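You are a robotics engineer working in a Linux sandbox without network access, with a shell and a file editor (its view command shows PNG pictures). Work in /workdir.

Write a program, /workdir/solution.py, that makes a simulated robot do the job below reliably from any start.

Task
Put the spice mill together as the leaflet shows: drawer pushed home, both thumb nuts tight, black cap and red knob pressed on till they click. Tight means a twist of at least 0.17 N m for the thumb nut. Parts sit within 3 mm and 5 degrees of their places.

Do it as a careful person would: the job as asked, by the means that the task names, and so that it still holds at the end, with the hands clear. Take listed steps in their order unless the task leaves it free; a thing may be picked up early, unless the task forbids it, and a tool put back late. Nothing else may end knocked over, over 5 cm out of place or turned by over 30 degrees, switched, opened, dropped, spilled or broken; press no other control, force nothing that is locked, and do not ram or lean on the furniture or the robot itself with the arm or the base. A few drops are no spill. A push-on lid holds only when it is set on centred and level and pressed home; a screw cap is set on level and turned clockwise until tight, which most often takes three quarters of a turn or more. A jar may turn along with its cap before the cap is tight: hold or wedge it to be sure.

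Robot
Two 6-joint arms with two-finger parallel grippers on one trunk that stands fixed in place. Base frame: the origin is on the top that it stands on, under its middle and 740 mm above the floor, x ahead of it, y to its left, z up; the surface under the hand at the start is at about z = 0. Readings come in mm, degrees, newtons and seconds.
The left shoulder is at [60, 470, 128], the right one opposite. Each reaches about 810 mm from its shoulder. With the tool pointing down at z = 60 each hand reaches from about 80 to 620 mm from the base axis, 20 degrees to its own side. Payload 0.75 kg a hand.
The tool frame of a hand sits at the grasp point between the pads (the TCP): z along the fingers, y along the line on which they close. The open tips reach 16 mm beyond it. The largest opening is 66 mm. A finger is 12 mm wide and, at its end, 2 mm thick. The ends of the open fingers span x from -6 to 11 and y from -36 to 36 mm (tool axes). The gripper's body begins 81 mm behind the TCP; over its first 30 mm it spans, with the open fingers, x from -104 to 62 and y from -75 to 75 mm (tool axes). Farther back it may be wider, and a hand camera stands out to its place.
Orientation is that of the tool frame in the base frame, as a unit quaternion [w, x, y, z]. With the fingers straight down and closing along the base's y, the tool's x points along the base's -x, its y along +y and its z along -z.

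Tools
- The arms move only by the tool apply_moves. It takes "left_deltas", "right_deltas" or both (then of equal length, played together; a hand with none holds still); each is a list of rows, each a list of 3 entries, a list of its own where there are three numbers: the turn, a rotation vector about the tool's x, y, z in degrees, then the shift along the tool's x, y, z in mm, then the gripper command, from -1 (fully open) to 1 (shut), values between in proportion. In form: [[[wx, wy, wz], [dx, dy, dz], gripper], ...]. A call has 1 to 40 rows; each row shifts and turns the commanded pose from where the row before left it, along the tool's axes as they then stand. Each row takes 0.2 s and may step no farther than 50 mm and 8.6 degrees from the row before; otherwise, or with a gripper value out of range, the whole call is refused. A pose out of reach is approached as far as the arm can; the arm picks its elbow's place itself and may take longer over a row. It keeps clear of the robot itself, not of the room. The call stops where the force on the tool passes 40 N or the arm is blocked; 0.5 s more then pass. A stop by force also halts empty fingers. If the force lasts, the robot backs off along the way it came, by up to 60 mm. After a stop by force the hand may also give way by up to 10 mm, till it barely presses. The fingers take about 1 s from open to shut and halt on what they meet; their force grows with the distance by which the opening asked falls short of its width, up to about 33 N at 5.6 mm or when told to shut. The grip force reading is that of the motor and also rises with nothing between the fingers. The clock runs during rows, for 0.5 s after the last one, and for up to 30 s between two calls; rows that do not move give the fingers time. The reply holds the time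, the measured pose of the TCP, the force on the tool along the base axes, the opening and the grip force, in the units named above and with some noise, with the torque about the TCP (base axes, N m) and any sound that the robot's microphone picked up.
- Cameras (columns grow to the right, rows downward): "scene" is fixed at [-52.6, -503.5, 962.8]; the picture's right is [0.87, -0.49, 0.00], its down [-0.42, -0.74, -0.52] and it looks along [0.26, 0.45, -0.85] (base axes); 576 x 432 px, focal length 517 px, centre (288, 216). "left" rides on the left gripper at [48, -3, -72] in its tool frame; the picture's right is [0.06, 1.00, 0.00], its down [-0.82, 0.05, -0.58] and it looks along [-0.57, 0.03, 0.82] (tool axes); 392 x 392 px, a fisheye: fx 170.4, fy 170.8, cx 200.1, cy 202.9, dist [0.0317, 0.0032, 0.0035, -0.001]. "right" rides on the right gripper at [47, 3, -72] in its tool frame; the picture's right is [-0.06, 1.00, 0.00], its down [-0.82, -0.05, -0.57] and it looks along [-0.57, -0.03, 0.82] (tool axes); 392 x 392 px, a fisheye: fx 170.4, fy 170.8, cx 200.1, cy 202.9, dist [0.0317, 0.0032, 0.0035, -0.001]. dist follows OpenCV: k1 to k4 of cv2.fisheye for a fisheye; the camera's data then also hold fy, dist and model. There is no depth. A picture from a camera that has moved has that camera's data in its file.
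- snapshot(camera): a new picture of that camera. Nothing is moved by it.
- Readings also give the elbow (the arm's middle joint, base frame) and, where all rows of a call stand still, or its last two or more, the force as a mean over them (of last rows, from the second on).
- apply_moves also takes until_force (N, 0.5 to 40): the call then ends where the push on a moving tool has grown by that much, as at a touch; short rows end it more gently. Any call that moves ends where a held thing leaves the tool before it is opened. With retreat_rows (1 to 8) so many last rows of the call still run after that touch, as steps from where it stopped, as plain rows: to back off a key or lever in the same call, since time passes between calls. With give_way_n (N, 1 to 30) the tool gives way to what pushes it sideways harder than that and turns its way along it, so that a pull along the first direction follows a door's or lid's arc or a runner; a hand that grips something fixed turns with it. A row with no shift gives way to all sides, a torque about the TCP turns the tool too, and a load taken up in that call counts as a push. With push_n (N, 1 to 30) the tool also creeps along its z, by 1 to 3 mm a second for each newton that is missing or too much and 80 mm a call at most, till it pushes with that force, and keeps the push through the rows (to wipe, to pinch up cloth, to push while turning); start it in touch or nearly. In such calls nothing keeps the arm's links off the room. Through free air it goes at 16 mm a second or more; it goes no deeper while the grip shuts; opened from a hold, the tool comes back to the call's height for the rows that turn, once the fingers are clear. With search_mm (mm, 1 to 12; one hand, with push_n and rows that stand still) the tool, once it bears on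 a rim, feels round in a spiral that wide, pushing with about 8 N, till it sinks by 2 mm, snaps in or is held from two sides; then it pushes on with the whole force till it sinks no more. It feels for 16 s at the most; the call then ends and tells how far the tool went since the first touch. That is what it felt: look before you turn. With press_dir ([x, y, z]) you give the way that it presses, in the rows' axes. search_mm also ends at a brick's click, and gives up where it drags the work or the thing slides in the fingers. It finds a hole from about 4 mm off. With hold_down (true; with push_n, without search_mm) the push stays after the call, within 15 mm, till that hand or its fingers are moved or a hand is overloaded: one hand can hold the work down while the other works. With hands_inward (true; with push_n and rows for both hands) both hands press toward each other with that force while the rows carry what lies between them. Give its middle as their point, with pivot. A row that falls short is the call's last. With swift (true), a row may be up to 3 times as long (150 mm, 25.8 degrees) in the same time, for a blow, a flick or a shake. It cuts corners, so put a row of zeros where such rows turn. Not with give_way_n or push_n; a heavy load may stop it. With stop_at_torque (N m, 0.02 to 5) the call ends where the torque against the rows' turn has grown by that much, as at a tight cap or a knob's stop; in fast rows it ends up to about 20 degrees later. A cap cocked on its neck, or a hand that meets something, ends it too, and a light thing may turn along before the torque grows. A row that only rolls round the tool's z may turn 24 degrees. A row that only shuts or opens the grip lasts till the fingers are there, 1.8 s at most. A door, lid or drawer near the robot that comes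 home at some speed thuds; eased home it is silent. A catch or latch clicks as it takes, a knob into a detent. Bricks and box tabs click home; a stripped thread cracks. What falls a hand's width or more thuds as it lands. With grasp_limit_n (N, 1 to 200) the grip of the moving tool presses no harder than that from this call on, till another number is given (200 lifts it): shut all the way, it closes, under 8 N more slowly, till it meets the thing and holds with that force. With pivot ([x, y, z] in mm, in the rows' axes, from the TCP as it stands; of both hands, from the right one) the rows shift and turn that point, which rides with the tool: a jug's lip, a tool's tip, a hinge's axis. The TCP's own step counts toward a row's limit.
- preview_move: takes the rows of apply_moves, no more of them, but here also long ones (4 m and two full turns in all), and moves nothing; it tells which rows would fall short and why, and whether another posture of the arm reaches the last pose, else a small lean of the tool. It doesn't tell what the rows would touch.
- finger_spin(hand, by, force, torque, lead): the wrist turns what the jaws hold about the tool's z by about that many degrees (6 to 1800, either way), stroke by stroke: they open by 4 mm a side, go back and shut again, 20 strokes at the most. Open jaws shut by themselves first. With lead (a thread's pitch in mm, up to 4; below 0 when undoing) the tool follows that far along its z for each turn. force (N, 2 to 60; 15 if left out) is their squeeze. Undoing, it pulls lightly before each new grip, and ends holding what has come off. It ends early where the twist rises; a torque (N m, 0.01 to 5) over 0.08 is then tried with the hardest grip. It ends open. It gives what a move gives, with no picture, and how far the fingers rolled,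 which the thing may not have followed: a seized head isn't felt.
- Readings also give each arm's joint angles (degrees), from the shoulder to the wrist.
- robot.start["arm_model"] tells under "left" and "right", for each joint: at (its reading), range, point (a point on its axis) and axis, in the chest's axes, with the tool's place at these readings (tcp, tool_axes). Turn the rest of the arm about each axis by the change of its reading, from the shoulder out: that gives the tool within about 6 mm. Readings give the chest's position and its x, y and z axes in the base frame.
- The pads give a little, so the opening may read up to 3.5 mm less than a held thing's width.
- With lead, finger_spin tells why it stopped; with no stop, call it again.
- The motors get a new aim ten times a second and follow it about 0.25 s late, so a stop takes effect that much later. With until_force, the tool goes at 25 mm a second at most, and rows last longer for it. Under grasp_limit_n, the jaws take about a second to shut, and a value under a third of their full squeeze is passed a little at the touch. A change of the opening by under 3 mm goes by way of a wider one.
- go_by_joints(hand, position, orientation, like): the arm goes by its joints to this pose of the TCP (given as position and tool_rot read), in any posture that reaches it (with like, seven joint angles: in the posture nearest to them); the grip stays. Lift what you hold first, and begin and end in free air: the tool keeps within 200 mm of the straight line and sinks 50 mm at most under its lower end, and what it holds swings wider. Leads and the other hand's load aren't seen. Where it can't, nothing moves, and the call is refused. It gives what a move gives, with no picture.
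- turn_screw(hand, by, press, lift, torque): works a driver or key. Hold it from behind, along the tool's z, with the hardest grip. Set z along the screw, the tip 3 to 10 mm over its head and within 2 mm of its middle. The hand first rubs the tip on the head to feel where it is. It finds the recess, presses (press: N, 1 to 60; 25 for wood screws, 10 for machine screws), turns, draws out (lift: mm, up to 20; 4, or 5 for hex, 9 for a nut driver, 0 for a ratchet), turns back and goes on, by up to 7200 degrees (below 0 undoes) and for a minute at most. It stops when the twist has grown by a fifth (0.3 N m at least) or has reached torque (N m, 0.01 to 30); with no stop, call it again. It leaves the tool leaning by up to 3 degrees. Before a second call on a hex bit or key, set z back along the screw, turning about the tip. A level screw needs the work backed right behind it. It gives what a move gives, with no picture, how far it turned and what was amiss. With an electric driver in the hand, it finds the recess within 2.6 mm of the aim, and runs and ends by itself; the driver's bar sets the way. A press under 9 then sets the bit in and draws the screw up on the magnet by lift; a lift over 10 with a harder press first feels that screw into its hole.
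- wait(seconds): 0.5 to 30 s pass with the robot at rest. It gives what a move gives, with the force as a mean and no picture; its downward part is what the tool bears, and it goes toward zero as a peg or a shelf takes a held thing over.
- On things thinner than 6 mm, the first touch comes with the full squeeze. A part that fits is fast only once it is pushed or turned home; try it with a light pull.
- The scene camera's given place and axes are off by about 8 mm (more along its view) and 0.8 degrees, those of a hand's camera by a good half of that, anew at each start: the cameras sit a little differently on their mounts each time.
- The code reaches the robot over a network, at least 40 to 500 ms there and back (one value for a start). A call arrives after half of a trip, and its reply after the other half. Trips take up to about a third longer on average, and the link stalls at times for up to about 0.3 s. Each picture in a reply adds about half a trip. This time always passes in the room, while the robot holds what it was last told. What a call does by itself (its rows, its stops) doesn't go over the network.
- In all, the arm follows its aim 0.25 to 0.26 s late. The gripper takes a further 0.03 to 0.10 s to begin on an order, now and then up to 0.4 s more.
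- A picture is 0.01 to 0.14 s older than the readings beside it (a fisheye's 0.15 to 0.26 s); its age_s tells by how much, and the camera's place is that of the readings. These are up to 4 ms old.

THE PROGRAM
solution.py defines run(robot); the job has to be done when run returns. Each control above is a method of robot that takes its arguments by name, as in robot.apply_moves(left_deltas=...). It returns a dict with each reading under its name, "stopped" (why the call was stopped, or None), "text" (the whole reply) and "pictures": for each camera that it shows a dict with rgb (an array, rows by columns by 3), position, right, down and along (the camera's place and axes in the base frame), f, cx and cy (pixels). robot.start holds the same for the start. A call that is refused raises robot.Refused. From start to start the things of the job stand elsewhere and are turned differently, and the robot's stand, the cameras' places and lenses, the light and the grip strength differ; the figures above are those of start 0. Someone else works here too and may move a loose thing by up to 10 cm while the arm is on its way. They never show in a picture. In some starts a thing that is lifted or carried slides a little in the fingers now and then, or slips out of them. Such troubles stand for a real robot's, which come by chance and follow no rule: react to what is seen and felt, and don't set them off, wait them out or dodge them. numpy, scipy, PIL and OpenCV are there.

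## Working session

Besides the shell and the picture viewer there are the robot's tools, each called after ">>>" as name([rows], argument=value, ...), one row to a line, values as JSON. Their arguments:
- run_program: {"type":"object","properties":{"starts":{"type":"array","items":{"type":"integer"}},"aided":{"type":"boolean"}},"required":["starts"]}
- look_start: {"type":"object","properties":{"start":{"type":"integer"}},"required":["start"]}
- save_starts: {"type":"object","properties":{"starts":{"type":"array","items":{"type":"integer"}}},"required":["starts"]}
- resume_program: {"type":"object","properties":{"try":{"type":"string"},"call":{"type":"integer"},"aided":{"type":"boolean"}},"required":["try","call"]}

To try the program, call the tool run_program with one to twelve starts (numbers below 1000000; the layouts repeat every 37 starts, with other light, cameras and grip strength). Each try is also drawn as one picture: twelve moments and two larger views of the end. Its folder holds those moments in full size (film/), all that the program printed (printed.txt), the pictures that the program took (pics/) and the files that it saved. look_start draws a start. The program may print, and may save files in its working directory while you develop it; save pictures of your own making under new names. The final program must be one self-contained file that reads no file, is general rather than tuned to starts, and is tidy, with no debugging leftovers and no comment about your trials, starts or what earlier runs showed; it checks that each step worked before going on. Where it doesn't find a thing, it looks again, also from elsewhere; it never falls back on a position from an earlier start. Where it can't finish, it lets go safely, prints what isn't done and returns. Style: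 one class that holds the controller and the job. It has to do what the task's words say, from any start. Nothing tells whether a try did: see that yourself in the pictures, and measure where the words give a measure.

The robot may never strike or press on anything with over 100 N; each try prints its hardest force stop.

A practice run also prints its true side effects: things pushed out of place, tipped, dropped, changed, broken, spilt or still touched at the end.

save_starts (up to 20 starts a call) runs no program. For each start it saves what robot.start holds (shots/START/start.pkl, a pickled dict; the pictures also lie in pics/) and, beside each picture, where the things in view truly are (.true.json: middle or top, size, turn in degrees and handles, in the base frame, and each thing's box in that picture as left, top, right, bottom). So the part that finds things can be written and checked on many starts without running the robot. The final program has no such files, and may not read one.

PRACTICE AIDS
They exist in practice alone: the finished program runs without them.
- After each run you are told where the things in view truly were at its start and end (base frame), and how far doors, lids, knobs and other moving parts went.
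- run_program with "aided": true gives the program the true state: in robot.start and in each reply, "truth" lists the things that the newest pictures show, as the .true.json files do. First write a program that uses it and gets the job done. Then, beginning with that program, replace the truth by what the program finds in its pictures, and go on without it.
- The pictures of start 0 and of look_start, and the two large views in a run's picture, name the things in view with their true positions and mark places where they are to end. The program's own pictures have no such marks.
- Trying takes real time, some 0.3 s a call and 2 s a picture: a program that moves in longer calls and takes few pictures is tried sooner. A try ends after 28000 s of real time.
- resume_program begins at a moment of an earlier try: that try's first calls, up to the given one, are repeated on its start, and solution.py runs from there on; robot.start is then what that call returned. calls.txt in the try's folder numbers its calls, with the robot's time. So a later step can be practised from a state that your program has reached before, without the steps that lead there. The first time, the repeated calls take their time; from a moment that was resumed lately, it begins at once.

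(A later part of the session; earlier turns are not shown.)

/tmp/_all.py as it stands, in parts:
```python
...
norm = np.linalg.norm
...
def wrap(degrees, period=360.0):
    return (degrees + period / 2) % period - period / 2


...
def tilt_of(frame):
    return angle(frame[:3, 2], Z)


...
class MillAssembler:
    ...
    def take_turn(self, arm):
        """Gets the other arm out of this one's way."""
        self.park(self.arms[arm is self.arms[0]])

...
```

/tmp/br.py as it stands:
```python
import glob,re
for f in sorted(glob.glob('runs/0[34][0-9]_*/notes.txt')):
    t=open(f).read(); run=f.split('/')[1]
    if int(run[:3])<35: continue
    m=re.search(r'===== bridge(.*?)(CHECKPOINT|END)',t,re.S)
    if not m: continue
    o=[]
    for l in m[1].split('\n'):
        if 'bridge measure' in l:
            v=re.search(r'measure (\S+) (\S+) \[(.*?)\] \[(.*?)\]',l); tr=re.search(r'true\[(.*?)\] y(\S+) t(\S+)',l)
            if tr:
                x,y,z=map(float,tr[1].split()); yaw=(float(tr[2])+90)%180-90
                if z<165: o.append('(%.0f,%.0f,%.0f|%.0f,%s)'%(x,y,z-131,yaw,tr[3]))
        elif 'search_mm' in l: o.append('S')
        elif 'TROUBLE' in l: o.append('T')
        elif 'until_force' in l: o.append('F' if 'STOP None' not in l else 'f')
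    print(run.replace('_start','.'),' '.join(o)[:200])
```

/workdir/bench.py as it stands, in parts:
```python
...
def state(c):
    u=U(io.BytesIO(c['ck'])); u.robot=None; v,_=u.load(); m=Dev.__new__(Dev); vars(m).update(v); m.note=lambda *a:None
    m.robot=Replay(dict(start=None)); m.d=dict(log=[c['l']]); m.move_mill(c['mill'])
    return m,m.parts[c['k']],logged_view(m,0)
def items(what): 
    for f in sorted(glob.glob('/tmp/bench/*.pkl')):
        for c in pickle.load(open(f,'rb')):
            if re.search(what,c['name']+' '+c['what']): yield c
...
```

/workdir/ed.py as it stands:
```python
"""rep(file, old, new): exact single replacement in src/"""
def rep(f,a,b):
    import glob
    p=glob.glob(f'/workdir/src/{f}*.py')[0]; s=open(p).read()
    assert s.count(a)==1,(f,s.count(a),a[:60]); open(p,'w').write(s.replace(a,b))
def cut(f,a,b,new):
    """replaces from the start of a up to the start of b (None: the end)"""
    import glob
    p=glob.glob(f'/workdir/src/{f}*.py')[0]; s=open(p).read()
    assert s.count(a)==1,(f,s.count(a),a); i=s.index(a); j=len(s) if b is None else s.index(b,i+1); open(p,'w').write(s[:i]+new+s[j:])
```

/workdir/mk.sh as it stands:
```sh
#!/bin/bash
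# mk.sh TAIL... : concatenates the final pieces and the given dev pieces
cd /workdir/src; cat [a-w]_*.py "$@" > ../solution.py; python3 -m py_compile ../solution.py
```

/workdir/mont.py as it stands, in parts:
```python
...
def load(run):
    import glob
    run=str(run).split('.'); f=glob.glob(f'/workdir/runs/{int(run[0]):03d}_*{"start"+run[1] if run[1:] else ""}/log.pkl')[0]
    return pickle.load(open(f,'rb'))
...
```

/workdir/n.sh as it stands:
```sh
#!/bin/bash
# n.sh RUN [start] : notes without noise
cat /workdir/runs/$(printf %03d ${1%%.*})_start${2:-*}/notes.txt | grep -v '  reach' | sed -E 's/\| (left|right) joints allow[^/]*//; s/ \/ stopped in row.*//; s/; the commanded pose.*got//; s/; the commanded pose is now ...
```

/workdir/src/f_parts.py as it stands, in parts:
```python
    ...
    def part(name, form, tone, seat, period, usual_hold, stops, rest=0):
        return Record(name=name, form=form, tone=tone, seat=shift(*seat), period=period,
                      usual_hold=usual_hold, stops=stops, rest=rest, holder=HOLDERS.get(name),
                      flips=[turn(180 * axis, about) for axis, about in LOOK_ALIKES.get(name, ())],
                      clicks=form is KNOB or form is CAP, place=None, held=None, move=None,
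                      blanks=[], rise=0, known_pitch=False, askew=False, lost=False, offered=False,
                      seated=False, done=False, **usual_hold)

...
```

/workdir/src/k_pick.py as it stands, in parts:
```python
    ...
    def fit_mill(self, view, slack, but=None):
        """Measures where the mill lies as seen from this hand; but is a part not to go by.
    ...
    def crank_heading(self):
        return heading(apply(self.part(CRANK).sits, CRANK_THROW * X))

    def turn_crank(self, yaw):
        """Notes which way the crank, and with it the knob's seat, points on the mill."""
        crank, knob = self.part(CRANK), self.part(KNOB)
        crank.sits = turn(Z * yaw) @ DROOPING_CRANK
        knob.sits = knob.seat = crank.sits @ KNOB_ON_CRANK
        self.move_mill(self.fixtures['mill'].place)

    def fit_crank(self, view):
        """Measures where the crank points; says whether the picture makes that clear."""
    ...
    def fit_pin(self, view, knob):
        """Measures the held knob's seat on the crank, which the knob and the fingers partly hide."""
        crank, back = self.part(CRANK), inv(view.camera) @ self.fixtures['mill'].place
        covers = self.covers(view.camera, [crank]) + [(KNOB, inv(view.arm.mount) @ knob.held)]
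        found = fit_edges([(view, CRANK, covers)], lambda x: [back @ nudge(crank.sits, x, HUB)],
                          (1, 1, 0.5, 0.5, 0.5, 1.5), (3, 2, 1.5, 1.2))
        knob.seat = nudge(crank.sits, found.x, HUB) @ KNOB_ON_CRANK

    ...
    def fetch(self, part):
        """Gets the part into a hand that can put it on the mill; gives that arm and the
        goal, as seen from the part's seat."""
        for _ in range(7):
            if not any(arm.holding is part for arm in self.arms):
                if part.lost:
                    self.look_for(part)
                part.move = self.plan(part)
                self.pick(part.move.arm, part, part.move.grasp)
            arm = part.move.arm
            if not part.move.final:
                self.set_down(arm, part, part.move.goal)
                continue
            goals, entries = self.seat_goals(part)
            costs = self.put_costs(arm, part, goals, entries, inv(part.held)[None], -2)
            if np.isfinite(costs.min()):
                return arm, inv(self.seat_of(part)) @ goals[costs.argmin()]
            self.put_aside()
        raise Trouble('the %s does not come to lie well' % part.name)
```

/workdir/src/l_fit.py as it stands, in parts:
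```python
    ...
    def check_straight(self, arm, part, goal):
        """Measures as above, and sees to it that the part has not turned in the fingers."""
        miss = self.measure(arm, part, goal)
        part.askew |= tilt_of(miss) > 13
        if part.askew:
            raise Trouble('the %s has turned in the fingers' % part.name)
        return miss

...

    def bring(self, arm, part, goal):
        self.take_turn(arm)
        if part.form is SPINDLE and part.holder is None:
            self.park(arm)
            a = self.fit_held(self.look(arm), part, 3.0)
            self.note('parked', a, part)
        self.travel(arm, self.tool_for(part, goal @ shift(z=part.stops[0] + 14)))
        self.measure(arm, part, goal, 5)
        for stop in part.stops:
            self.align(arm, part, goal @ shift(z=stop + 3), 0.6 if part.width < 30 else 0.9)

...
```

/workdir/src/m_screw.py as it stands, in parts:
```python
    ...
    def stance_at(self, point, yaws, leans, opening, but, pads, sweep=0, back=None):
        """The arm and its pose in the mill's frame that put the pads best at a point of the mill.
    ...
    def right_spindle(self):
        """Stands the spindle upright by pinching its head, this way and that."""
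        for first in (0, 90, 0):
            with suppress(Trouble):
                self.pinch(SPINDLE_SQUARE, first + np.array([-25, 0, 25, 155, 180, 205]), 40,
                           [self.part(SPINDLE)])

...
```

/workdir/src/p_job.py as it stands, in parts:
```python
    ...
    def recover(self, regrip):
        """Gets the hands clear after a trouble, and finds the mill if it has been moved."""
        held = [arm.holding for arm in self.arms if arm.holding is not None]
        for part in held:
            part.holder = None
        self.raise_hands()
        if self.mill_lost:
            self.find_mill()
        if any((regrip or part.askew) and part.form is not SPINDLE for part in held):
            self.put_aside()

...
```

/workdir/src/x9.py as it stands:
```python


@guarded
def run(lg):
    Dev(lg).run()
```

```bash
cd /workdir; cat > /tmp/e.py <<'EOF'
from ed import *
rep('l_','''        part.askew |= tilt_of(miss) > 13
        if part.askew:
''','''        if part.askew or tilt_of(miss) > 13:
            part.askew = part.form is not SPINDLE
''')
rep('p_','any((regrip or part.askew) and part.form is not SPINDLE for part in held)','any(part.askew or regrip and part.form is not SPINDLE for part in held)')
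rep('l_','''    def bring(self, arm, part, goal):
        self.take_turn(arm)
''','''    def bring(self, arm, part, goal):
''')
rep('k_','''            arm = part.move.arm
''','''            arm = part.move.arm
            self.take_turn(arm)
''')
EOF
PYTHONPATH=. python3 /tmp/e.py; ./mk.sh x_log.py x9.py; cat > b_crank3.py <<'EOF'
from bench import *
rows=[]
for c in items('(knob|cap|crank) inspect'):
    if not re.match(sys.argv[1],c['run']): continue
    m,p,v=state(c); l=c['l']; T={t['name']:t for t in l['truth'] or []}
    if 'mill crank' not in T or 'spice mill body' not in T: continue
    crank,knob=m.part(CRANK),m.part(KNOB)
    if p is crank: crank.seated=True; m.turn_crank(0)
    if p is knob: knob.seated=True; m.turn_crank(m.crank_heading())
    try: ms=m.fit_mill(v,5)
    except Trouble: print(c['run'],c['i'],'mill lost'); continue
    out=[]; m.note=lambda w,val,*a: out.append(val); ok=m.fit_crank(v)
    b=T['spice mill body']; ty=wrap(T['mill crank']['yaw']-b['yaw'])
    print(c['run'],c['name'],ok,np.round(out[0],2),ty)
c=next(items('knob measure')); m,p,v=state(c); v.arm.holding=p; p.held=c['l']['mount']@c['l']['shapes'][-1][1]; p.place=None; m.fit_pin(v,p); print(p.seat[:3,3])
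m,p,v=state(next(items('bridge measure'))); m.pinch=lambda point,yaws,opening,but: print(m.stance_at(point,yaws,LEANS,opening,but,(PAD_X,0,PAD_Z))[1][:3,:3].round(1).tolist()); m.right_spindle()
EOF
timeout 500 python3 b_crank3.py '4[12]'
```

```text
41.12 crank True [ 0.66  0.43 -0.44] -1.0
41.12 red knob True [ 0.66  0.46 -1.18] -1.0
41.12 black cap True [ 0.79  0.4  -1.75] -2.0
41.12 crank True [ 0.77  0.24 -1.64] -2.0
41.16 crank True [0.52 0.39 1.22] 1.0
41.16 red knob True [0.9  0.53 6.39] 6.0
41.16 black cap True [0.82 0.32 5.66] 5.0
41.16 crank True [0.78 0.23 5.82] 5.0
41.16 crank True [ 0.75  0.25 -0.22] -1.0
41.22 crank True [0.59 0.38 1.03] 1.0
41.22 red knob True [ 0.67  0.1  -0.59] -2.0
41.22 black cap True [ 0.74  0.27 -1.09] -3.0
41.22 crank True [ 0.59  0.29 -1.54] -3.0
41.24 crank True [ 0.69  0.4  -0.3 ] 0.0
41.24 red knob True [ 0.69  0.3  -1.56] 0.0
41.24 black cap True [ 0.69  0.22 -1.24] -1.0
41.24 crank True [ 0.47  0.26 -0.85] -1.0
41.24 crank True [ 0.48  0.25 -0.93] 0.0
41.5 crank True [0.7  0.46 0.06] 0.0
41.5 red knob False [  0.4    0.33 -78.55] -22.0
41.5 red knob True [  0.39   0.19 -21.54] -22.0
41.5 red knob False [  0.57   0.52 -22.22] -22.0
41.5 red knob True [  0.69   0.57 -31.15] -32.0
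41.5 red knob True [  0.84   0.38 -31.95] -32.0
41.5 red knob True [  0.69   0.33 -32.37] -32.0
41.8 crank True [0.78 0.45 2.22] 0.0
41.8 red knob True [0.57 0.2  1.94] 1.0
41.8 black cap True [0.66 0.16 1.21] 1.0
41.8 crank True [0.49 0.36 1.56] 1.0
41.8 crank True [ 0.44  0.29 -0.3 ] -1.0
42.27 crank True [0.8  0.39 2.45] 2.0
42.28 crank True [0.65 0.33 0.13] 0.0
42.30 crank True [ 0.73  0.51 -0.36] 0.0
42.31 crank True [0.57 0.4  1.72] 1.0
42.32 crank True [ 0.73  0.42 -1.18] 0.0
[ 70.7   -1.33 153.46]
[[-1.0, -0.0, 0.2], [-0.0, 1.0, -0.0], [-0.2, 0.0, -1.0]]
[[-0.4, 0.9, 0.1], [0.9, 0.4, -0.2], [-0.2, -0.0, -1.0]]
[[-1.0, -0.0, 0.2], [-0.0, 1.0, -0.0], [-0.2, 0.0, -1.0]]
```

>>> run_program(starts=[5,29,33,34,35,36], aided=true)

```text
start 5: the program ran to its end; ended at 1203 s after 770 calls; force stops 0; side effects: none; picture: runs/043_start5/film.png
truly, at the start (base frame, mm): spice mill body middle [200.0, 102.0, 74.0], turned 81.0 degrees; mill drawer middle [202.0, 270.0, 35.0], turned -76.0 degrees; ring burr middle [208.0, 445.0, 30.0], turned -117.0 degrees; burr spindle middle [384.0, 286.0, 67.0], turned -90.0 degrees; copper hopper middle [431.0, 494.0, 30.0], turned -15.0 degrees; mill bridge middle [325.0, 399.0, 29.0], turned -90.0 degrees; spacer collar middle [355.0, -207.0, 19.0], turned 140.0 degrees; mill crank middle [296.0, -104.0, 11.0], turned -21.0 degrees; thumb nut middle [398.0, -334.0, 7.0], turned -22.0 degrees; thumb nut middle [420.0, -279.0, 12.0], turned 101.0 degrees; spindle cap middle [178.0, -229.0, 8.0], turned 110.0 degrees; crank knob middle [186.0, -344.0, 18.0], turned 149.0 degrees; mill crank board middle [320.0, -229.0, 5.0], turned -83.0 degrees; spice mill leaflet middle [548.0, 88.0, 133.0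], turned -89.0 degrees; mill works board middle [310.0, 356.0, 12.0], turned -90.0 degrees
truly, at the end (base frame, mm): spice mill body middle [200.0, 102.0, 74.0], turned 81.0 degrees; mill drawer middle [189.0, 104.0, 33.0], turned 81.0 degrees; ring burr middle [172.0, 107.0, 80.0], turned 171.0 degrees; burr spindle middle [172.0, 107.0, 117.0], turned -101.0 degrees; copper hopper middle [173.0, 107.0, 104.0], turned 169.0 degrees; mill bridge middle [172.0, 107.0, 131.0], turned 81.0 degrees; spacer collar middle [172.0, 107.0, 145.0], turned 58.0 degrees; mill crank middle [177.0, 141.0, 161.0], turned 80.0 degrees; thumb nut middle [166.0, 65.0, 142.0], turned -68.0 degrees; thumb nut middle [180.0, 148.0, 142.0], turned -39.0 degrees; spindle cap middle [171.0, 108.0, 176.0], turned -127.0 degrees; crank knob middle [183.0, 178.0, 171.0], turned 44.0 degrees; shipping label middle [195.0, 670.0, 75.0], turned -90.0 degrees; mill works board middle [310.0, 356.0, 12.0], turned -90.0 degrees; label feeder middle [221.0, 670.0, 38.0], turned -90.0 degrees; mill crank board middle [320.0, -229.0, 5.0], turned -83.0 degrees
The spice mill is put together.

start 29: the program ran to its end; ended at 1262 s after 722 calls; force stops 0; side effects: none; picture: runs/043_start29/film.png
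truly, at the start (base frame, mm): spice mill body middle [277.0, 33.0, 74.0], turned -11.0 degrees; mill drawer middle [145.0, 236.0, 26.0], turned -170.0 degrees; ring burr middle [362.0, 521.0, 13.0], turned 82.0 degrees; burr spindle middle [365.0, 300.0, 67.0], turned -90.0 degrees; copper hopper middle [339.0, 202.0, 23.0], turned 73.0 degrees; mill bridge middle [305.0, 413.0, 29.0], turned -90.0 degrees; spacer collar middle [291.0, -361.0, 9.0], turned 175.0 degrees; mill crank middle [357.0, -282.0, 21.0], turned -151.0 degrees; thumb nut middle [163.0, 58.0, 7.0], turned 91.0 degrees; thumb nut middle [444.0, -203.0, 7.0], turned 152.0 degrees; spindle cap middle [266.0, -161.0, 18.0], turned -166.0 degrees; crank knob middle [184.0, -363.0, 18.0], turned -128.0 degrees; mill crank board middle [290.0, -210.0, 5.0], turned -90.0 degrees; spice mill leaflet middle [540.0, 49.0, 133.0], turned -85.0 degrees; mill works board middle [290.0, 370.0, 12.0], turned -90.0 degrees
truly, at the end (base frame, mm): spice mill body middle [278.0, 34.0, 74.0], turned -11.0 degrees; mill drawer middle [280.0, 45.0, 33.0], turned -11.0 degrees; ring burr middle [283.0, 61.0, 80.0], turned 169.0 degrees; burr spindle middle [283.0, 61.0, 117.0], turned -10.0 degrees; copper hopper middle [283.0, 61.0, 104.0], turned 79.0 degrees; mill bridge middle [283.0, 61.0, 131.0], turned -11.0 degrees; spacer collar middle [283.0, 61.0, 144.0], turned -48.0 degrees; mill crank middle [318.0, 56.0, 161.0], turned -10.0 degrees; thumb nut middle [324.0, 53.0, 142.0], turned 31.0 degrees; thumb nut middle [242.0, 69.0, 142.0], turned -156.0 degrees; spindle cap middle [284.0, 62.0, 176.0], turned 110.0 degrees; crank knob middle [354.0, 49.0, 171.0], turned 74.0 degrees; mill works board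 middle [290.0, 370.0, 12.0], turned -90.0 degrees; shipping label middle [195.0, 670.0, 75.0], turned -90.0 degrees; label feeder middle [221.0, 670.0, 38.0], turned -90.0 degrees; mill crank board middle [290.0, -210.0, 5.0], turned -90.0 degrees
The spice mill is put together.

start 33: the program ran to its end; ended at 1459 s after 949 calls; force stops 0; side effects: none; picture: runs/043_start33/film.png
truly, at the start (base frame, mm): spice mill body middle [343.0, 65.0, 74.0], turned 144.0 degrees; mill drawer middle [368.0, 225.0, 28.0], turned 93.0 degrees; ring burr middle [411.0, 468.0, 30.0], turned 41.0 degrees; burr spindle middle [406.0, 297.0, 67.0], turned -89.0 degrees; copper hopper middle [219.0, 350.0, 40.0], turned 104.0 degrees; mill bridge middle [345.0, 409.0, 29.0], turned -89.0 degrees; spacer collar middle [184.0, 86.0, 9.0], turned -77.0 degrees; mill crank middle [471.0, -351.0, 11.0], turned -133.0 degrees; thumb nut middle [350.0, -164.0, 17.0], turned 133.0 degrees; thumb nut middle [369.0, -89.0, 7.0], turned -167.0 degrees; spindle cap middle [300.0, -90.0, 8.0], turned -89.0 degrees; crank knob middle [238.0, -153.0, 18.0], turned -102.0 degrees; mill works board middle [330.0, 366.0, 12.0], turned -89.0 degrees; spice mill leaflet middle [573.0, 151.0, 133.0], turned -87.0 degrees; mill crank board middle [361.0, -233.0, 5.0], turned -91.0 degrees
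truly, at the end (base frame, mm): spice mill body middle [343.0, 64.0, 74.0], turned 144.0 degrees; mill drawer middle [336.0, 55.0, 33.0], turned 144.0 degrees; ring burr middle [327.0, 42.0, 80.0], turned 54.0 degrees; burr spindle middle [327.0, 43.0, 117.0], turned 144.0 degrees; copper hopper middle [327.0, 41.0, 104.0], turned -41.0 degrees; mill bridge middle [327.0, 43.0, 131.0], turned 145.0 degrees; spacer collar middle [326.0, 43.0, 145.0], turned 11.0 degrees; mill crank middle [298.0, 64.0, 161.0], turned 144.0 degrees; thumb nut middle [293.0, 67.0, 142.0], turned -64.0 degrees; thumb nut middle [361.0, 18.0, 142.0], turned -36.0 degrees; spindle cap middle [326.0, 43.0, 176.0], turned -56.0 degrees; crank knob middle [269.0, 86.0, 171.0], turned 126.0 degrees; shipping label middle [245.0, 670.0, 75.0], turned -90.0 degrees; mill works board middle [330.0, 366.0, 12.0], turned -89.0 degrees; label feeder middle [271.0, 670.0, 38.0], turned -90.0 degrees; mill crank board middle [361.0, -233.0, 5.0], turned -91.0 degrees
The spice mill is put together.

start 34: the program ran to its end; ended at 1316 s after 837 calls; force stops 1, the hardest at 40 N; side effects: none; picture: runs/043_start34/film.png
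truly, at the start (base frame, mm): spice mill body middle [321.0, 54.0, 74.0], turned -105.0 degrees; mill drawer middle [225.0, 282.0, 35.0], turned -152.0 degrees; ring burr middle [195.0, 425.0, 17.0], turned -126.0 degrees; burr spindle middle [407.0, 246.0, 67.0], turned -89.0 degrees; copper hopper middle [501.0, 378.0, 23.0], turned 156.0 degrees; mill bridge middle [345.0, 358.0, 29.0], turned -89.0 degrees; spacer collar middle [476.0, -323.0, 9.0], turned 73.0 degrees; mill crank middle [201.0, -187.0, 11.0], turned 10.0 degrees; thumb nut middle [208.0, -250.0, 7.0], turned -36.0 degrees; thumb nut middle [485.0, -231.0, 7.0], turned 67.0 degrees; spindle cap middle [447.0, -393.0, 8.0], turned 127.0 degrees; crank knob middle [308.0, -262.0, 28.0], turned 54.0 degrees; mill crank board middle [340.0, -260.0, 5.0], turned -90.0 degrees; mill works board middle [331.0, 315.0, 12.0], turned -89.0 degrees; spice mill leaflet middle [608.0, 99.0, 133.0], turned -90.0 degrees
truly, at the end (base frame, mm): spice mill body middle [321.0, 54.0, 74.0], turned -105.0 degrees; mill drawer middle [332.0, 50.0, 33.0], turned -106.0 degrees; ring burr middle [348.0, 47.0, 80.0], turned -15.0 degrees; burr spindle middle [348.0, 47.0, 117.0], turned -13.0 degrees; copper hopper middle [348.0, 47.0, 104.0], turned -100.0 degrees; mill bridge middle [348.0, 47.0, 131.0], turned -104.0 degrees; spacer collar middle [348.0, 47.0, 145.0], turned -107.0 degrees; mill crank middle [338.0, 14.0, 161.0], turned -105.0 degrees; thumb nut middle [337.0, 6.0, 142.0], turned -179.0 degrees; thumb nut middle [359.0, 87.0, 142.0], turned -164.0 degrees; spindle cap middle [348.0, 47.0, 176.0], turned 180.0 degrees; crank knob middle [329.0, -21.0, 172.0], turned -163.0 degrees; mill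 works board middle [331.0, 315.0, 12.0], turned -89.0 degrees; mill crank board middle [340.0, -260.0, 5.0], turned -90.0 degrees
The spice mill is put together.

start 35: the program ran to its end; ended at 1423 s after 849 calls; force stops 0; side effects: none; picture: runs/043_start35/film.png
truly, at the start (base frame, mm): spice mill body middle [277.0, 57.0, 74.0], turned -160.0 degrees; mill drawer middle [192.0, 275.0, 31.0], turned -125.0 degrees; ring burr middle [493.0, 390.0, 13.0], turned 180.0 degrees; burr spindle middle [398.0, 297.0, 67.0], turned -95.0 degrees; copper hopper middle [388.0, 519.0, 23.0], turned 47.0 degrees; mill bridge middle [347.0, 414.0, 29.0], turned -95.0 degrees; spacer collar middle [488.0, -173.0, 9.0], turned 152.0 degrees; mill crank middle [211.0, -228.0, 11.0], turned 36.0 degrees; thumb nut middle [467.0, 58.0, 7.0], turned -28.0 degrees; thumb nut middle [442.0, -331.0, 7.0], turned 177.0 degrees; spindle cap middle [445.0, -164.0, 8.0], turned 115.0 degrees; crank knob middle [212.0, -85.0, 18.0], turned 52.0 degrees; mill crank board middle [332.0, -210.0, 5.0], turned -91.0 degrees; mill works board middle [329.0, 373.0, 12.0], turned -95.0 degrees; spice mill leaflet middle [606.0, 79.0, 133.0], turned -91.0 degrees
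truly, at the end (base frame, mm): spice mill body middle [277.0, 58.0, 74.0], turned -159.0 degrees; mill drawer middle [282.0, 48.0, 33.0], turned -158.0 degrees; ring burr middle [287.0, 32.0, 80.0], turned -159.0 degrees; burr spindle middle [287.0, 33.0, 117.0], turned -159.0 degrees; copper hopper middle [288.0, 32.0, 104.0], turned 98.0 degrees; mill bridge middle [287.0, 33.0, 131.0], turned 21.0 degrees; spacer collar middle [288.0, 33.0, 144.0], turned -51.0 degrees; mill crank middle [255.0, 20.0, 162.0], turned -159.0 degrees; thumb nut middle [326.0, 48.0, 142.0], turned -9.0 degrees; thumb nut middle [248.0, 17.0, 142.0], turned -56.0 degrees; spindle cap middle [287.0, 33.0, 176.0], turned -153.0 degrees; crank knob middle [221.0, 7.0, 172.0], turned 96.0 degrees; shipping label middle [245.0, 670.0, 75.0], turned -90.0 degrees; mill works board middle [329.0, 373.0, 12.0], turned -95.0 degrees; label feeder middle [271.0, 670.0, 38.0], turned -90.0 degrees; mill crank board middle [332.0, -210.0, 5.0], turned -91.0 degrees
The spice mill is put together.

start 36: the program ran to its end; ended at 1155 s after 775 calls; force stops 0; side effects: none; picture: runs/043_start36/film.png
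truly, at the start (base frame, mm): spice mill body middle [261.0, 32.0, 74.0], turned 150.0 degrees; mill drawer middle [274.0, 356.0, 35.0], turned -12.0 degrees; ring burr middle [182.0, 419.0, 13.0], turned 4.0 degrees; burr spindle middle [415.0, 213.0, 67.0], turned -91.0 degrees; copper hopper middle [489.0, 360.0, 23.0], turned 154.0 degrees; mill bridge middle [357.0, 327.0, 29.0], turned -91.0 degrees; spacer collar middle [160.0, -264.0, 9.0], turned -87.0 degrees; mill crank middle [440.0, -109.0, 11.0], turned 131.0 degrees; thumb nut middle [184.0, -171.0, 7.0], turned 24.0 degrees; thumb nut middle [429.0, -196.0, 12.0], turned -153.0 degrees; spindle cap middle [484.0, -291.0, 8.0], turned -125.0 degrees; crank knob middle [247.0, -394.0, 18.0], turned -143.0 degrees; mill crank board middle [341.0, -244.0, 5.0], turned -90.0 degrees; mill works board middle [341.0, 284.0, 12.0], turned -91.0 degrees; spice mill leaflet middle [606.0, -8.0, 133.0], turned -93.0 degrees
truly, at the end (base frame, mm): spice mill body middle [246.0, 21.0, 74.0], turned 156.0 degrees; mill drawer middle [242.0, 11.0, 33.0], turned 156.0 degrees; ring burr middle [235.0, -4.0, 80.0], turned 156.0 degrees; burr spindle middle [235.0, -5.0, 117.0], turned -25.0 degrees; copper hopper middle [235.0, -5.0, 104.0], turned -154.0 degrees; mill bridge middle [235.0, -5.0, 131.0], turned 157.0 degrees; spacer collar middle [235.0, -5.0, 144.0], turned 19.0 degrees; mill crank middle [204.0, 9.0, 161.0], turned 155.0 degrees; thumb nut middle [274.0, -21.0, 142.0], turned 99.0 degrees; thumb nut middle [197.0, 13.0, 142.0], turned -24.0 degrees; spindle cap middle [235.0, -6.0, 176.0], turned 12.0 degrees; crank knob middle [171.0, 25.0, 172.0], turned 156.0 degrees; mill works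 board middle [341.0, 284.0, 12.0], turned -91.0 degrees; mill crank board middle [341.0, -244.0, 5.0], turned -90.0 degrees
The spice mill is put together.
```

```bash
cd /workdir; for s in 5 29 33 34 35 36; do echo "--- $s"; W=150 ./n.sh 43 $s | grep -E "TROUBLE|END|STOP r" ; done; sed -i 's/<35/<43/' /tmp/br.py; python3 /tmp/br.py; cat > mv.py <<'EOF'
from off import *
d=load(sys.argv[1]); last=None
for i,l in enumerate(d['log']):
    T=[t for t in l['truth'] or [] if t['name']=='spice mill body']
    if T:
        c=np.r_[T[0]['centre'][:2],T[0]['yaw']]
        if last is None or norm(c-last)>1.9: print(i,l['call'],l['tag'],c); last=c
EOF
python3 mv.py 43.36
```

```text
--- 5
103 p43 199s TROUBLE the drawer is no longer there
 call 253 {'until_force': np.float64(10.948733974326455)} STOP r5: FORCE
 call 286 {'until_force': np.float64(10.533765696816925)} STOP r13: FORCE
 call 326 {'push_n': 8, 'search_mm': 3} STOP r2: it sank and bears again, or is held from two sides / the right tool went since the first touch: [1.6,
 call 406 {'stop_at_torque': 0.25, 'grasp_limit_n': 200} STOP r7: the torque grew by the amount asked
 call 411 {'stop_at_torque': 0.25, 'grasp_limit_n': 200} STOP r8: the torque grew by the amount asked
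 call 416 {'stop_at_torque': 0.25, 'grasp_limit_n': 200} STOP r9: the torque grew by the amount asked
 call 479 {'until_force': np.float64(8.961504524593304)} STOP r4: FORCE
 call 552 {'stop_at_torque': 0.25, 'grasp_limit_n': 200} STOP r14: the torque grew by the amount asked
 call 557 {'stop_at_torque': 0.25, 'grasp_limit_n': 200} STOP r4: the torque grew by the amount asked
 call 562 {'stop_at_torque': 0.25, 'grasp_limit_n': 200} STOP r15: the torque grew by the amount asked
720 p185 1125s TROUBLE the fingers came down on something
 call 758 {'push_n': 8, 'search_mm': 3} STOP r2: it sank and bears again, or is held from two sides / the right tool went since the first touch: [1.7,
END t 1202.8 cpu 125 real 1394 in calls 1204 MB 482
--- 29
 call 217 {'until_force': np.float64(12.305421755148219)} STOP r10: FORCE
221 p72 407s TROUBLE the spindle comes down beside its seat
 call 269 {'until_force': np.float64(10.384154251803544)} STOP r5: FORCE
 call 331 {'until_force': np.float64(11.159627387158615)} STOP r4: FORCE
 call 407 {'stop_at_torque': 0.25, 'grasp_limit_n': 200} STOP r11: the torque grew by the amount asked
 call 413 {'stop_at_torque': 0.25, 'grasp_limit_n': 200} STOP r7: the torque grew by the amount asked
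 call 418 {'stop_at_torque': 0.25, 'grasp_limit_n': 200} STOP r7: the torque grew by the amount asked
 call 453 {'until_force': np.float64(9.289650628371062)} STOP r3: FORCE
 call 526 {'stop_at_torque': 0.25, 'grasp_limit_n': 200} STOP r17: the torque grew by the amount asked
 call 531 {'stop_at_torque': 0.25, 'grasp_limit_n': 200} STOP r4: the torque grew by the amount asked
 call 536 {'stop_at_torque': 0.25, 'grasp_limit_n': 200} STOP r4: the torque grew by the amount asked
 call 647 {'push_n': 8, 'search_mm': 3} STOP r2: it sank and bears again, or is held from two sides / the right tool went since the first touch: [0.3,
END t 1262.2 cpu 86 real 1433 in calls 1284 MB 482
--- 33
410 p115 603s TROUBLE the thumb nut is not on the mill
 call 489 {'push_n': 8, 'search_mm': 3} STOP r2: it sank and bears again, or is held from two sides / the left tool went since the first touch: [-0.3,
 call 529 {'stop_at_torque': 0.12, 'grasp_limit_n': 12} STOP r7: the torque grew by the amount asked
 call 577 {'stop_at_torque': 0.12, 'grasp_limit_n': 12} STOP r7: the torque grew by the amount asked
 call 582 {'stop_at_torque': 0.25, 'grasp_limit_n': 200} STOP r6: the torque grew by the amount asked
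 call 587 {'stop_at_torque': 0.25, 'grasp_limit_n': 200} STOP r7: the torque grew by the amount asked
 call 592 {'stop_at_torque': 0.25, 'grasp_limit_n': 200} STOP r8: the torque grew by the amount asked
 call 713 {'stop_at_torque': 0.25, 'grasp_limit_n': 200} STOP r13: the torque grew by the amount asked
 call 718 {'stop_at_torque': 0.25, 'grasp_limit_n': 200} STOP r14: the torque grew by the amount asked
 call 723 {'stop_at_torque': 0.25, 'grasp_limit_n': 200} STOP r4: the torque grew by the amount asked
 call 892 {'push_n': 8, 'search_mm': 3} STOP r2: it sank and bears again, or is held from two sides / the left tool went since the first touch: [-0.6,
 call 935 {'until_force': np.float64(10.618701424544446)} STOP r4: FORCE
 call 937 {'push_n': 8, 'search_mm': 3} STOP r2: it sank and bears again, or is held from two sides / the left tool went since the first touch: [-0.8,
END t 1458.8 cpu 110 real 1568 in calls 1398 MB 836
--- 34
 call 383 {'stop_at_torque': 0.25, 'grasp_limit_n': 200} STOP r9: the torque grew by the amount asked
 call 388 {'stop_at_torque': 0.25, 'grasp_limit_n': 200} STOP r10: the torque grew by the amount asked
 call 393 {'stop_at_torque': 0.25, 'grasp_limit_n': 200} STOP r10: the torque grew by the amount asked
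 call 505 {'stop_at_torque': 0.25, 'grasp_limit_n': 200} STOP r9: the torque grew by the amount asked
 call 510 {'stop_at_torque': 0.25, 'grasp_limit_n': 200} STOP r8: the torque grew by the amount asked
 call 515 {'stop_at_torque': 0.25, 'grasp_limit_n': 200} STOP r8: the torque grew by the amount asked
 call 554 {'until_force': np.float64(10.665037516861185)} STOP r12: FORCE
 call 564 {'until_force': np.float64(8.879494612921249)} STOP r4: FORCE
568 p146 876s TROUBLE the spacer does not go down
 call 588 {'until_force': np.float64(11.710095540432274)} STOP r4: FORCE
602 p156 961s TROUBLE the spacer does not go down
 call 611 {'until_force': np.float64(12.572252686302013)} STOP r3: FORCE
625 p164 1030s TROUBLE the spacer does not go down
 call 766 {'push_n': 8, 'search_mm': 3} STOP r2: it sank and bears again, or is held from two sides / the right tool went since the first touch: [0.6,
 call 790 {} STOP r3: the force on the tool passed its limit at 40 N (the readings are from after the stop) / stops so far: 1, the hardest at 40 N
791 p201 1249s TROUBLE the fingers came down on something
 call 824 {'push_n': 8, 'search_mm': 3} STOP r2: it sank and bears again, or is held from two sides / the right tool went since the first touch: [1.0,
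END t 1315.6 cpu 93 real 1618 in calls 1465 MB 482
--- 35
 call 259 {'push_n': 8, 'search_mm': 3} STOP r2: it sank and bears again, or is held from two sides / the left tool went since the first touch: [0.6, 
303 p100 495s TROUBLE the thumb nut is not on the mill
392 p132 638s TROUBLE the thumb nut comes down beside its seat
 call 412 {'until_force': np.float64(10.238054971738435)} STOP r4: FORCE
 call 459 {'stop_at_torque': 0.12, 'grasp_limit_n': 12} STOP r7: the torque grew by the amount asked
 call 522 {'stop_at_torque': 0.25, 'grasp_limit_n': 200} STOP r13: the torque grew by the amount asked
 call 528 {'stop_at_torque': 0.25, 'grasp_limit_n': 200} STOP r5: the torque grew by the amount asked
 call 534 {'stop_at_torque': 0.25, 'grasp_limit_n': 200} STOP r4: the torque grew by the amount asked
 call 582 {'until_force': np.float64(8.594521871910198)} STOP r4: FORCE
 call 659 {'stop_at_torque': 0.25, 'grasp_limit_n': 200} STOP r15: the torque grew by the amount asked
 call 664 {'stop_at_torque': 0.25, 'grasp_limit_n': 200} STOP r4: the torque grew by the amount asked
 call 669 {'stop_at_torque': 0.25, 'grasp_limit_n': 200} STOP r4: the torque grew by the amount asked
END t 1422.7 cpu 93 real 1534 in calls 1388 MB 482
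--- 36
 call 230 {} STOP r8: the held thing left the tool
230 p74 354s TROUBLE the hopper slipped out of the fingers
 call 420 {'stop_at_torque': 0.25, 'grasp_limit_n': 200} STOP r7: the torque grew by the amount asked
 call 425 {'stop_at_torque': 0.25, 'grasp_limit_n': 200} STOP r7: the torque grew by the amount asked
 call 430 {'stop_at_torque': 0.25, 'grasp_limit_n': 200} STOP r8: the torque grew by the amount asked
 call 513 {'stop_at_torque': 0.12, 'grasp_limit_n': 12} STOP r6: the held thing left the tool
 call 569 {'stop_at_torque': 0.25, 'grasp_limit_n': 200} STOP r18: the torque grew by the amount asked
 call 575 {'stop_at_torque': 0.25, 'grasp_limit_n': 200} STOP r4: the torque grew by the amount asked
 call 581 {'stop_at_torque': 0.25, 'grasp_limit_n': 200} STOP r4: the torque grew by the amount asked
657 p153 999s TROUBLE the crank slipped out of the fingers
END t 1155.4 cpu 90 real 1380 in calls 1234 MB 482
043.29 f (-0,1,1|0,0)
043.33 f (-1,1,1|0,0)
043.34 f (1,1,1|0,1)
043.35 f (2,2,20|0,4) S (0,0,1|0,4)
043.36 f (0,0,1|0,1)
043.5 F (1,1,1|0,0)
0 4  [261.  32. 150.]
110 382 inspect [263.  28. 147.]
112 407 inspect [264.  26. 146.]
128 485 inspect [258.  24. 149.]
129 507 inspect [254.  23. 151.]
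130 518 inspect [252.  23. 153.]
132 547 inspect [249.  22. 155.]
136 584 inspect [246.  21. 156.]
```

```bash
cd /workdir; W=190 ./n.sh 43 34 | awk '$1>=545 && $1<=640 || ($1=="call" && $2>=545 && $2<=640)' | cut -c1-190; echo; W=190 ./n.sh 43 34 | awk '$1>=770 && $1<=805 || ($1=="call" && $2>=770 && $2<=805)'; echo;  W=190 ./n.sh 43 5 | awk '$1>=700 && $1<=735 || ($1=="call" && $2>=700 && $2<=735)'
```

```text
545 p138 805s spacer measure 0.43 0.26 [ 0.64 -0.21 3. ] [ 0.37 -0.25 0.14] held[ 3.6 -0.1 11.7] ax[27.1 0.1] true[ -0.2 0.4 187. ] y16 t1
549 p139 810s spacer measure 0.40 0.27 [-0.31 0.53 1.47] [-0.08 -0.05 0.02] held[ 3.7 -0.1 11.5] ax[27.1 0.1] true[ 0. -0.6 185. ] y16 t1
553 p140 814s spacer measure 0.43 0.28 [-0.22 -0.09 3.63] [-0.18 -0.23 0.2 ] held[ 3.8 -0.1 11.3] ax[27.2 0.1] true[ -0.2 0.4 187. ] y16 t1
 call 554 {'until_force': np.float64(10.665037516861185)} STOP r12: FORCE
555 p141 818s spacer measure 0.40 0.28 [0.66 0.63 5.74] [ 0.79 0.06 -0.69] held[ 4.1 -0.1 10.6] ax[27.2 0. ] true[ -1.2 0.1 144. ] y16 t2
 call 556 {'push_n': 8, 'search_mm': 3} / the right tool went since the first touch: [-2.1, 0.9, -0.5]
558 p142 836s spacer measure 0.34 0.32 [0.72 3.11 5.82] [ 2.21 -1.79 -1.35] held[ 4.4 -0.1 10.3] ax[27.1 0. ] true[ -1.9 -1.1 144. ] y15 t1
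560 p143 838s spacer measure 0.41 0.29 [1.16 1.6 5.96] [ 1. -1.11 -0.04] held[ 4.5 -0.1 10.3] ax[27. -0.] true[ -2.2 -0.1 144. ] y17 t2
 call 561 {'push_n': 8, 'search_mm': 3} / the right tool went since the first touch: [-0.4, 0.6, -0.2]
563 p144 856s spacer measure 0.38 0.32 [1.26 3.12 5.91] [ 1.57 -1.68 1.38] held[ 4.6 -0.3 10.2] ax[27. -0.1] true[ -2.2 -0.1 144. ] y18 t1
 call 564 {'until_force': np.float64(8.879494612921249)} STOP r4: FORCE
565 p145 857s spacer measure 0.41 0.31 [1.25 2.65 8.41] [ 1.3 -1.38 0.91] held[ 4.5 -0.1 10.3] ax[26.8 -0.1] true[ -2.2 -0.1 147. ] y18 t1
 call 566 {'push_n': 8, 'search_mm': 3} / the right tool went since the first touch: [-2.7, -2.4, -0.3]
568 p146 876s spacer measure 0.37 0.32 [-0.46 1.07 5.99] [ 2.33 -2.33 2.56] held[ 4.6 -0. 10.1] ax[26.9 -0.1] true[ 0.3 -1.5 144. ] y19 t1
568 p146 876s TROUBLE the spacer does not go down
572 p147 880s spacer measure 0.39 0.26 [-0.34 0.87 60.02] [ 0.37 -0.06 0.28] held[ 4.1 0. 11.3] ax[26.9 -0. ] true[ 1. -0.3 198. ] y17 t3
576 p148 884s spacer measure 0.42 0.26 [ 0.1 1.24 -0.45] [ 0.12 0.24 -0.1 ] held[ 4. 0. 11.4] ax[26.9 0. ] true[ 0. -0.6 183. ] y16 t3
580 p149 889s spacer measure 0.47 0.28 [ 0.87 -0.74 -0.66] [-0.1 -0.25 -0.2 ] held[ 4. 0.1 11.4] ax[26.9 0. ] true[ 1.4 1.9 183. ] y16 t3
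587 p150 898s spacer measure 0.41 0.26 [ 0.41 1.11 -0.34] [-0.22 0.13 0.07] held[ 4. -0.1 11.5] ax[27. 0.1] true[ -0.2 0.4 183. ] y17 t3
 call 588 {'until_force': np.float64(11.710095540432274)} STOP r4: FORCE
589 p151 900s spacer measure 0.47 0.27 [ 0.24 0.17 33.11] [-0.42 0.33 -0.01] held[ 3.9 -0.1 11.6] ax[27. 0.1] true[ 0.7 0.7 171. ] y17 t3
 call 590 {'push_n': 8, 'search_mm': 3} / the right tool went since the first touch: [-1.9, 1.0, -0.3]
592 p152 920s spacer measure 0.38 0.33 [0.94 3.28 4.79] [ 1.96 -2.08 -4.01] held[ 4.2 0.1 11.3] ax[27. 0.1] true[ -1.9 -1.1 144. ] y13 t1
594 p153 922s spacer measure 0.38 0.28 [0.99 2.82 5.16] [ 0.82 -0.79 0.22] held[ 4.2 -0.1 11. ] ax[26.9 -0. ] true[ -0.9 -0.8 145. ] y17 t2
 call 595 {'push_n': 8, 'search_mm': 3} / the right tool went since the first touch: [1.6, -0.6, -0.3]
597 p154 940s spacer measure 0.39 0.29 [2.48 2.18 5.97] [ 1.8 -1.36 1.83] held[ 4.5 -0.1 10.1] ax[26.9 -0.1] true[ -1.5 1.1 144. ] y19 t1
599 p155 942s spacer measure 0.43 0.29 [1.79 1.55 6.51] [ 0.91 -0.78 -0.19] held[ 4.6 -0. 9.7] ax[26.9 -0.1] true[ -1.5 1.1 144. ] y17 t2
 call 600 {'push_n': 8, 'search_mm': 3} / the right tool went since the first touch: [-1.7, 0.8, -0.1]
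602 p156 961s spacer measure 0.40 0.27 [0.87 2.91 6.71] [ 1.07 -1.36 -1.1 ] held[ 4.8 -0.1 9.4] ax[26.8 -0.1] true[ -2.2 -0.1 144. ] y16 t1
602 p156 961s TROUBLE the spacer does not go down
606 p157 964s spacer measure 0.46 0.26 [-0.04 -0.56 58.97] [ 0.01 -0.36 -0.07] held[ 4.2 0.1 10.9] ax[26.8 -0.2] true[ 1.7 0.9 196. ] y17 t2
610 p158 969s spacer measure 0.43 0.27 [-0.24 0.51 -0.87] [-0.05 0.03 0.24] held[ 4.1 0. 11.1] ax[26.8 -0.1] true[ 1. -0.3 182. ] y17 t3
 call 611 {'until_force': np.float64(12.572252686302013)} STOP r3: FORCE
612 p159 971s spacer measure 0.43 0.34 [-0.87 0.96 30.36] [-0.04 0.57 -0.15] held[ 4. -0.1 11.2] ax[26.9 -0.1] true[ 1. -0.3 169. ] y17 t3
 call 613 {'push_n': 8, 'search_mm': 3} / the right tool went since the first touch: [0.0, 1.5, -0.2]
615 p160 991s spacer measure 0.38 0.29 [1.23 3.08 5.5 ] [ 1.7 -1.04 1.07] held[ 4.4 -0.1 10.3] ax[26.8 -0.1] true[ -2.2 -0.1 144. ] y18 t1
617 p161 992s spacer measure 0.41 0.29 [1.27 2.9 6.13] [ 1.37 -1. -0.08] held[ 4.6 -0.1 9.9] ax[26.8 -0.2] true[ -2.2 -0.1 144. ] y17 t1
 call 618 {'push_n': 8, 'search_mm': 3} / the right tool went since the first touch: [-1.6, -0.9, 0.1]
620 p162 1010s spacer measure 0.35 0.29 [-0.29 2. 6.46] [ 0.62 -1.11 -1.64] held[ 4.7 -0.2 9.6] ax[26.7 -0.2] true[ -0.9 -0.8 144. ] y16 t1
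622 p163 1012s spacer measure 0.42 0.30 [1.2 2.08 6.43] [ 0.94 -0.95 0.16] held[ 4.7 -0.1 9.6] ax[26.5 -0.2] true[ -1.2 0.1 144. ] y17 t1
 call 623 {'push_n': 8, 'search_mm': 3} / the right tool went since the first touch: [0.6, -1.6, -0.2]
625 p164 1030s spacer measure 0.40 0.29 [2.15 1.21 6.29] [ 1.79 -1.12 0.15] held[ 4.7 -0. 9.6] ax[26.5 -0.2] true[ -0.5 1.4 144. ] y17 t0
625 p164 1030s TROUBLE the spacer does not go down
639 p166 1050s spacer first 0.54 @[267.6 -86.6 8.8] t21.8 err[ 5. -4. -0.] T0

773 p198 1225s crank crank 0.81 0.34 -0.75 true[ 33. -0. 162.] y1 t4
773 p198 1225s plan 3.74 right True 30.00
777 p199 1233s black cap check 0.45 @[ 450.3 -397. 5. ] t4.8 err[ 3. -4. -3.] T0
784 p200 1240s black cap check 0.43 @[ 451.8 -395.3 5. ] t4.5 err[ 5. -2. -3.] T0
788 p201 1244s black cap check 0.42 @[ 451.1 -395.8 5.2] t4.4 err[ 4. -3. -3.] T0
789 p201 1246s close_in [-0.29 0.72 4.87]
 call 790 {} STOP r3: the force on the tool passed its limit at 40 N (the readings are from after the stop) / stops so far: 1, the hardest at 40 N
790 p201 1247s close_in [0.53 0.61 4.79]
791 p201 1249s close_in [1.44 1.84 4.11]
791 p201 1249s TROUBLE the fingers came down on something
796 p202 1256s crank crank 0.52 0.38 -1.22 true[ 33. -0. 162.] y1 t4
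796 p202 1256s plan 3.56 right True 30.00
799 p203 1263s black cap check 0.49 @[ 452.6 -396.9 4.1] t4.1 err[ 6. -4. -4.] T0
803 p204 1266s black cap check 0.46 @[ 452.6 -396.8 4.4] t4.0 err[ 6. -4. -4.] T0
804 p204 1268s close_in [ 0.73 -0.01 0.78]

705 p182 1104s crank crank 0.93 0.32 0.54 true[ 35.1 0.3 161. ] y1 t4
705 p182 1104s plan 2.88 right True 20.00
709 p183 1113s black cap check 0.29 @[ 185.4 -232. 8.3] t15.7 err[ 7. -3. 0.] T0
713 p184 1116s black cap check 0.37 @[ 188.3 -234. 4.9] t11.6 err[10. -5. -3.] T0
717 p185 1120s black cap check 0.48 @[ 188.8 -234.2 4.6] t8.3 err[11. -5. -3.] T0
718 p185 1122s close_in [-1.02 0.42 4.09]
719 p185 1123s close_in [-1.14 -0.04 4.11]
720 p185 1125s close_in [-1.51 -0.13 4.44]
720 p185 1125s TROUBLE the fingers came down on something
725 p186 1132s crank crank 0.93 0.39 0.37 true[ 35.1 0.3 161. ] y1 t4
725 p186 1132s plan 3.28 right True 30.00
728 p187 1140s black cap check 0.52 @[ 188.4 -235.8 4.1] t4.8 err[10. -7. -4.] T0
732 p188 1143s black cap check 0.48 @[ 188.5 -235.6 5.5] t4.7 err[11. -7. -2.] T0
733 p188 1145s close_in [ 0.26 0.67 -0.24]
735 p189 1146s black cap check 0.41 @[ 187.9 -235.1 6.7] t4.5 err[10. -6. -1.] T0
```

```bash
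cd /workdir; r(){ W=${W:-200} ./n.sh $1 $2 | awk -v a=$3 -v b=$4 '($1+0>=a && $1+0<=b) || ($1=="call" && $2>=a && $2<=b)'; }; declare -f r > r.sh; echo 'r "$@"' >> r.sh; r 43 33 385 411; echo; r 43 35 280 304; echo; r 43 35 372 393
```

```text
385 p109 572s thumb nut inspect 0.54 [ 0.36 -0.56 5.69 -0.71 0.65 0.04] true[-42.2 -0.1 148. ] y-51 t0
385 p109 572s stance 10.89 right [ 0.04 -0.2 -0.98] [-0.17 0.96 -0.21]
395 p111 583s straddle [ 0.62 -0.01 16.66]
396 p111 586s close_in [ 1.13 -0.83 0.05]
399 p111 591s stroke 120.00 False 22.70 [-1.29 -1.93 -3.4 ]
 call 401 {} / heard: thud
402 p111 595s recentre [ 2.39 -1.16 2.43] [ 0. -0.64 1.76]
403 p112 595s thumb nut inspect 0.09 [ 0.63 0.06 -2.95 -0.05 -0.09 0. ] true[ -19.5 -128.2 7. ] y85 t0
405 p113 597s thumb nut inspect 0.10 [ 0.42 0.13 1.37 -0.42 0.3 -0. ] true[ -19.5 -128.2 7. ] y85 t0
408 p114 600s thumb nut inspect 0.06 [-0.46 0.07 -3.07 0.01 0.04 -0. ] true[ -19.5 -128.2 7. ] y85 t0
410 p115 603s thumb nut inspect 0.07 [-0.16 0.63 -1.67 -0.49 0.12 0. ] true[ -19.5 -128.2 7. ] y85 t0
410 p115 603s TROUBLE the thumb nut is not on the mill

281 p94 465s thumb nut measure 0.39 0.35 [ 2.36 4.9 21.47] [-1.45 0.02 0.06] held[ 2.8 -0.1 12.3] ax[7.7 0.2] true[ 43.1 -2.7 168. ] y-140 t1
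288 p95 473s thumb nut measure 0.41 0.33 [ 0.35 -1.07 -0.41] [ 0.09 0.01 -0.07] held[ 2.7 -0.1 12.4] ax[7.8 0.2] true[ 38.1 1.2 161. ] y-141 t1
292 p96 478s thumb nut measure 0.41 0.33 [0.06 0.25 0.34] [-0.11 -0.15 -0.03] held[ 2.7 -0.1 12.4] ax[7.7 0.3] true[ 39.1 0.9 162. ] y-141 t1
294 p97 480s thumb nut measure 0.43 0.32 [0.51 0.08 2.86] [-0.28 -0.74 -0.07] held[ 2.7 -0.1 12.4] ax[7.7 0.3] true[ 39.1 0.9 154. ] y-141 t1
 call 296 {} / heard: thud
298 p98 484s thumb nut inspect 0.08 [ 0.36 -0.32 -0.22 0.24 0.12 0.05] true[-95.3 49.8 7. ] y-61 t0
301 p99 492s thumb nut inspect 0.05 [-0.28 0.64 2.31 -0.46 -0.17 -0. ] true[-95.3 49.8 7. ] y-61 t0
303 p100 495s thumb nut inspect 0.11 [ 0.15 -1.17 -4.43 1. 0.12 -0.05] true[-95.3 49.8 7. ] y-61 t0
303 p100 495s TROUBLE the thumb nut is not on the mill

373 p126 612s thumb nut check 0.42 @[396.7 20.5 6.5] t2.2 err[ 4. 4. -0.] T0
374 p126 614s thumb nut shut 23.80 @[396.7 20.5 6.5] t2.2 err[ 4. 4. -0.] T0
376 p127 616s thumb nut held 0.39 held[ 5. -0. 11.5] ax[18.2 0.8] true[-95.7 48.8 38. ] y-60 t2
378 p128 621s thumb nut measure 0.30 0.32 [ 0.18 3.97 26.66] [-0.92 0.61 -0.47] held[ 5.2 -0.2 10.7] ax[18.4 0.9] true[ 42.6 4.9 171. ] y-80 t2
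382 p129 625s wide 0.28 0.28 0.42
382 p129 625s thumb nut measure 0.28 0.27 [-1.06 1.15 -0.46] [-0.54 -0.39 -0.02] held[ 5.2 -0.1 10.9] ax[18.5 0.8] true[ 45.7 1.6 160. ] y-80 t1
386 p130 631s wide 0.27 0.35 0.42
386 p130 631s thumb nut measure 0.35 0.28 [-0.71 2.24 1.26] [2.36 0.7 0.18] held[ 5.1 -0.2 11. ] ax[21.1 1.9] true[ 47. 2.2 161. ] y-79 t1
390 p131 636s thumb nut measure 0.31 0.30 [ 5.22 -6.07 2.32] [ 2.65 1.73 -0.38] held[ 5.6 -0.2 10.3] ax[20.8 1.9] true[ 48.9 1.5 160. ] y-79 t2
392 p132 638s thumb nut measure 0.53 0.29 [ 5.19 -3.72 6.41] [ 0.02 -1.04 -0.39] held[ 6.6 -0.2 9.8] ax[21.4 1.9] true[ 47.3 3.2 153. ] y-68 t17
392 p132 638s TROUBLE the thumb nut comes down beside its seat
```

```bash
cd /workdir; cat sh.py; grep -c "thumb nut is not on\|thumb nut comes down" runs/0{37,38,39,41,42,43}_*/notes.txt | grep -v ':0'; grep -l "CHECKPOINT 6" runs/0{37,38,39,41,42,43}_*/notes.txt | wc -l; python3 sh.py 043.35 96,97,129,131 520 2
```

```text
"""sh.py RUN idxs [size] [cols] [crop] : logged pictures with the fitted outlines"""
from off import *
d=load(sys.argv[1]); idx=eval(sys.argv[2]); size=int(sys.argv[3]) if sys.argv[3:] else 500; cols=int(sys.argv[4]) if sys.argv[4:] else 3
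crop=eval(sys.argv[5]) if sys.argv[5:] else (60,50,340,330); ims=[]
for i in idx:
    l=d['log'][i]; v=prepare(l['pic'])
    sh=[(globals()[k],p) for k,p in l.get('shapes',[]) if norm(p[:3,3])<330 and p[2,3]>0] if not sys.argv[6:] else []
    im=draw(v,sh,crop=crop,size=size); cv2.putText(im,f"{i} {l['tag']}",(3,14),0,.5,(0,255,255)); ims.append(im)
mont(ims,cols)
runs/038_start8/notes.txt:1
runs/043_start33/notes.txt:1
runs/043_start35/notes.txt:2
31
```

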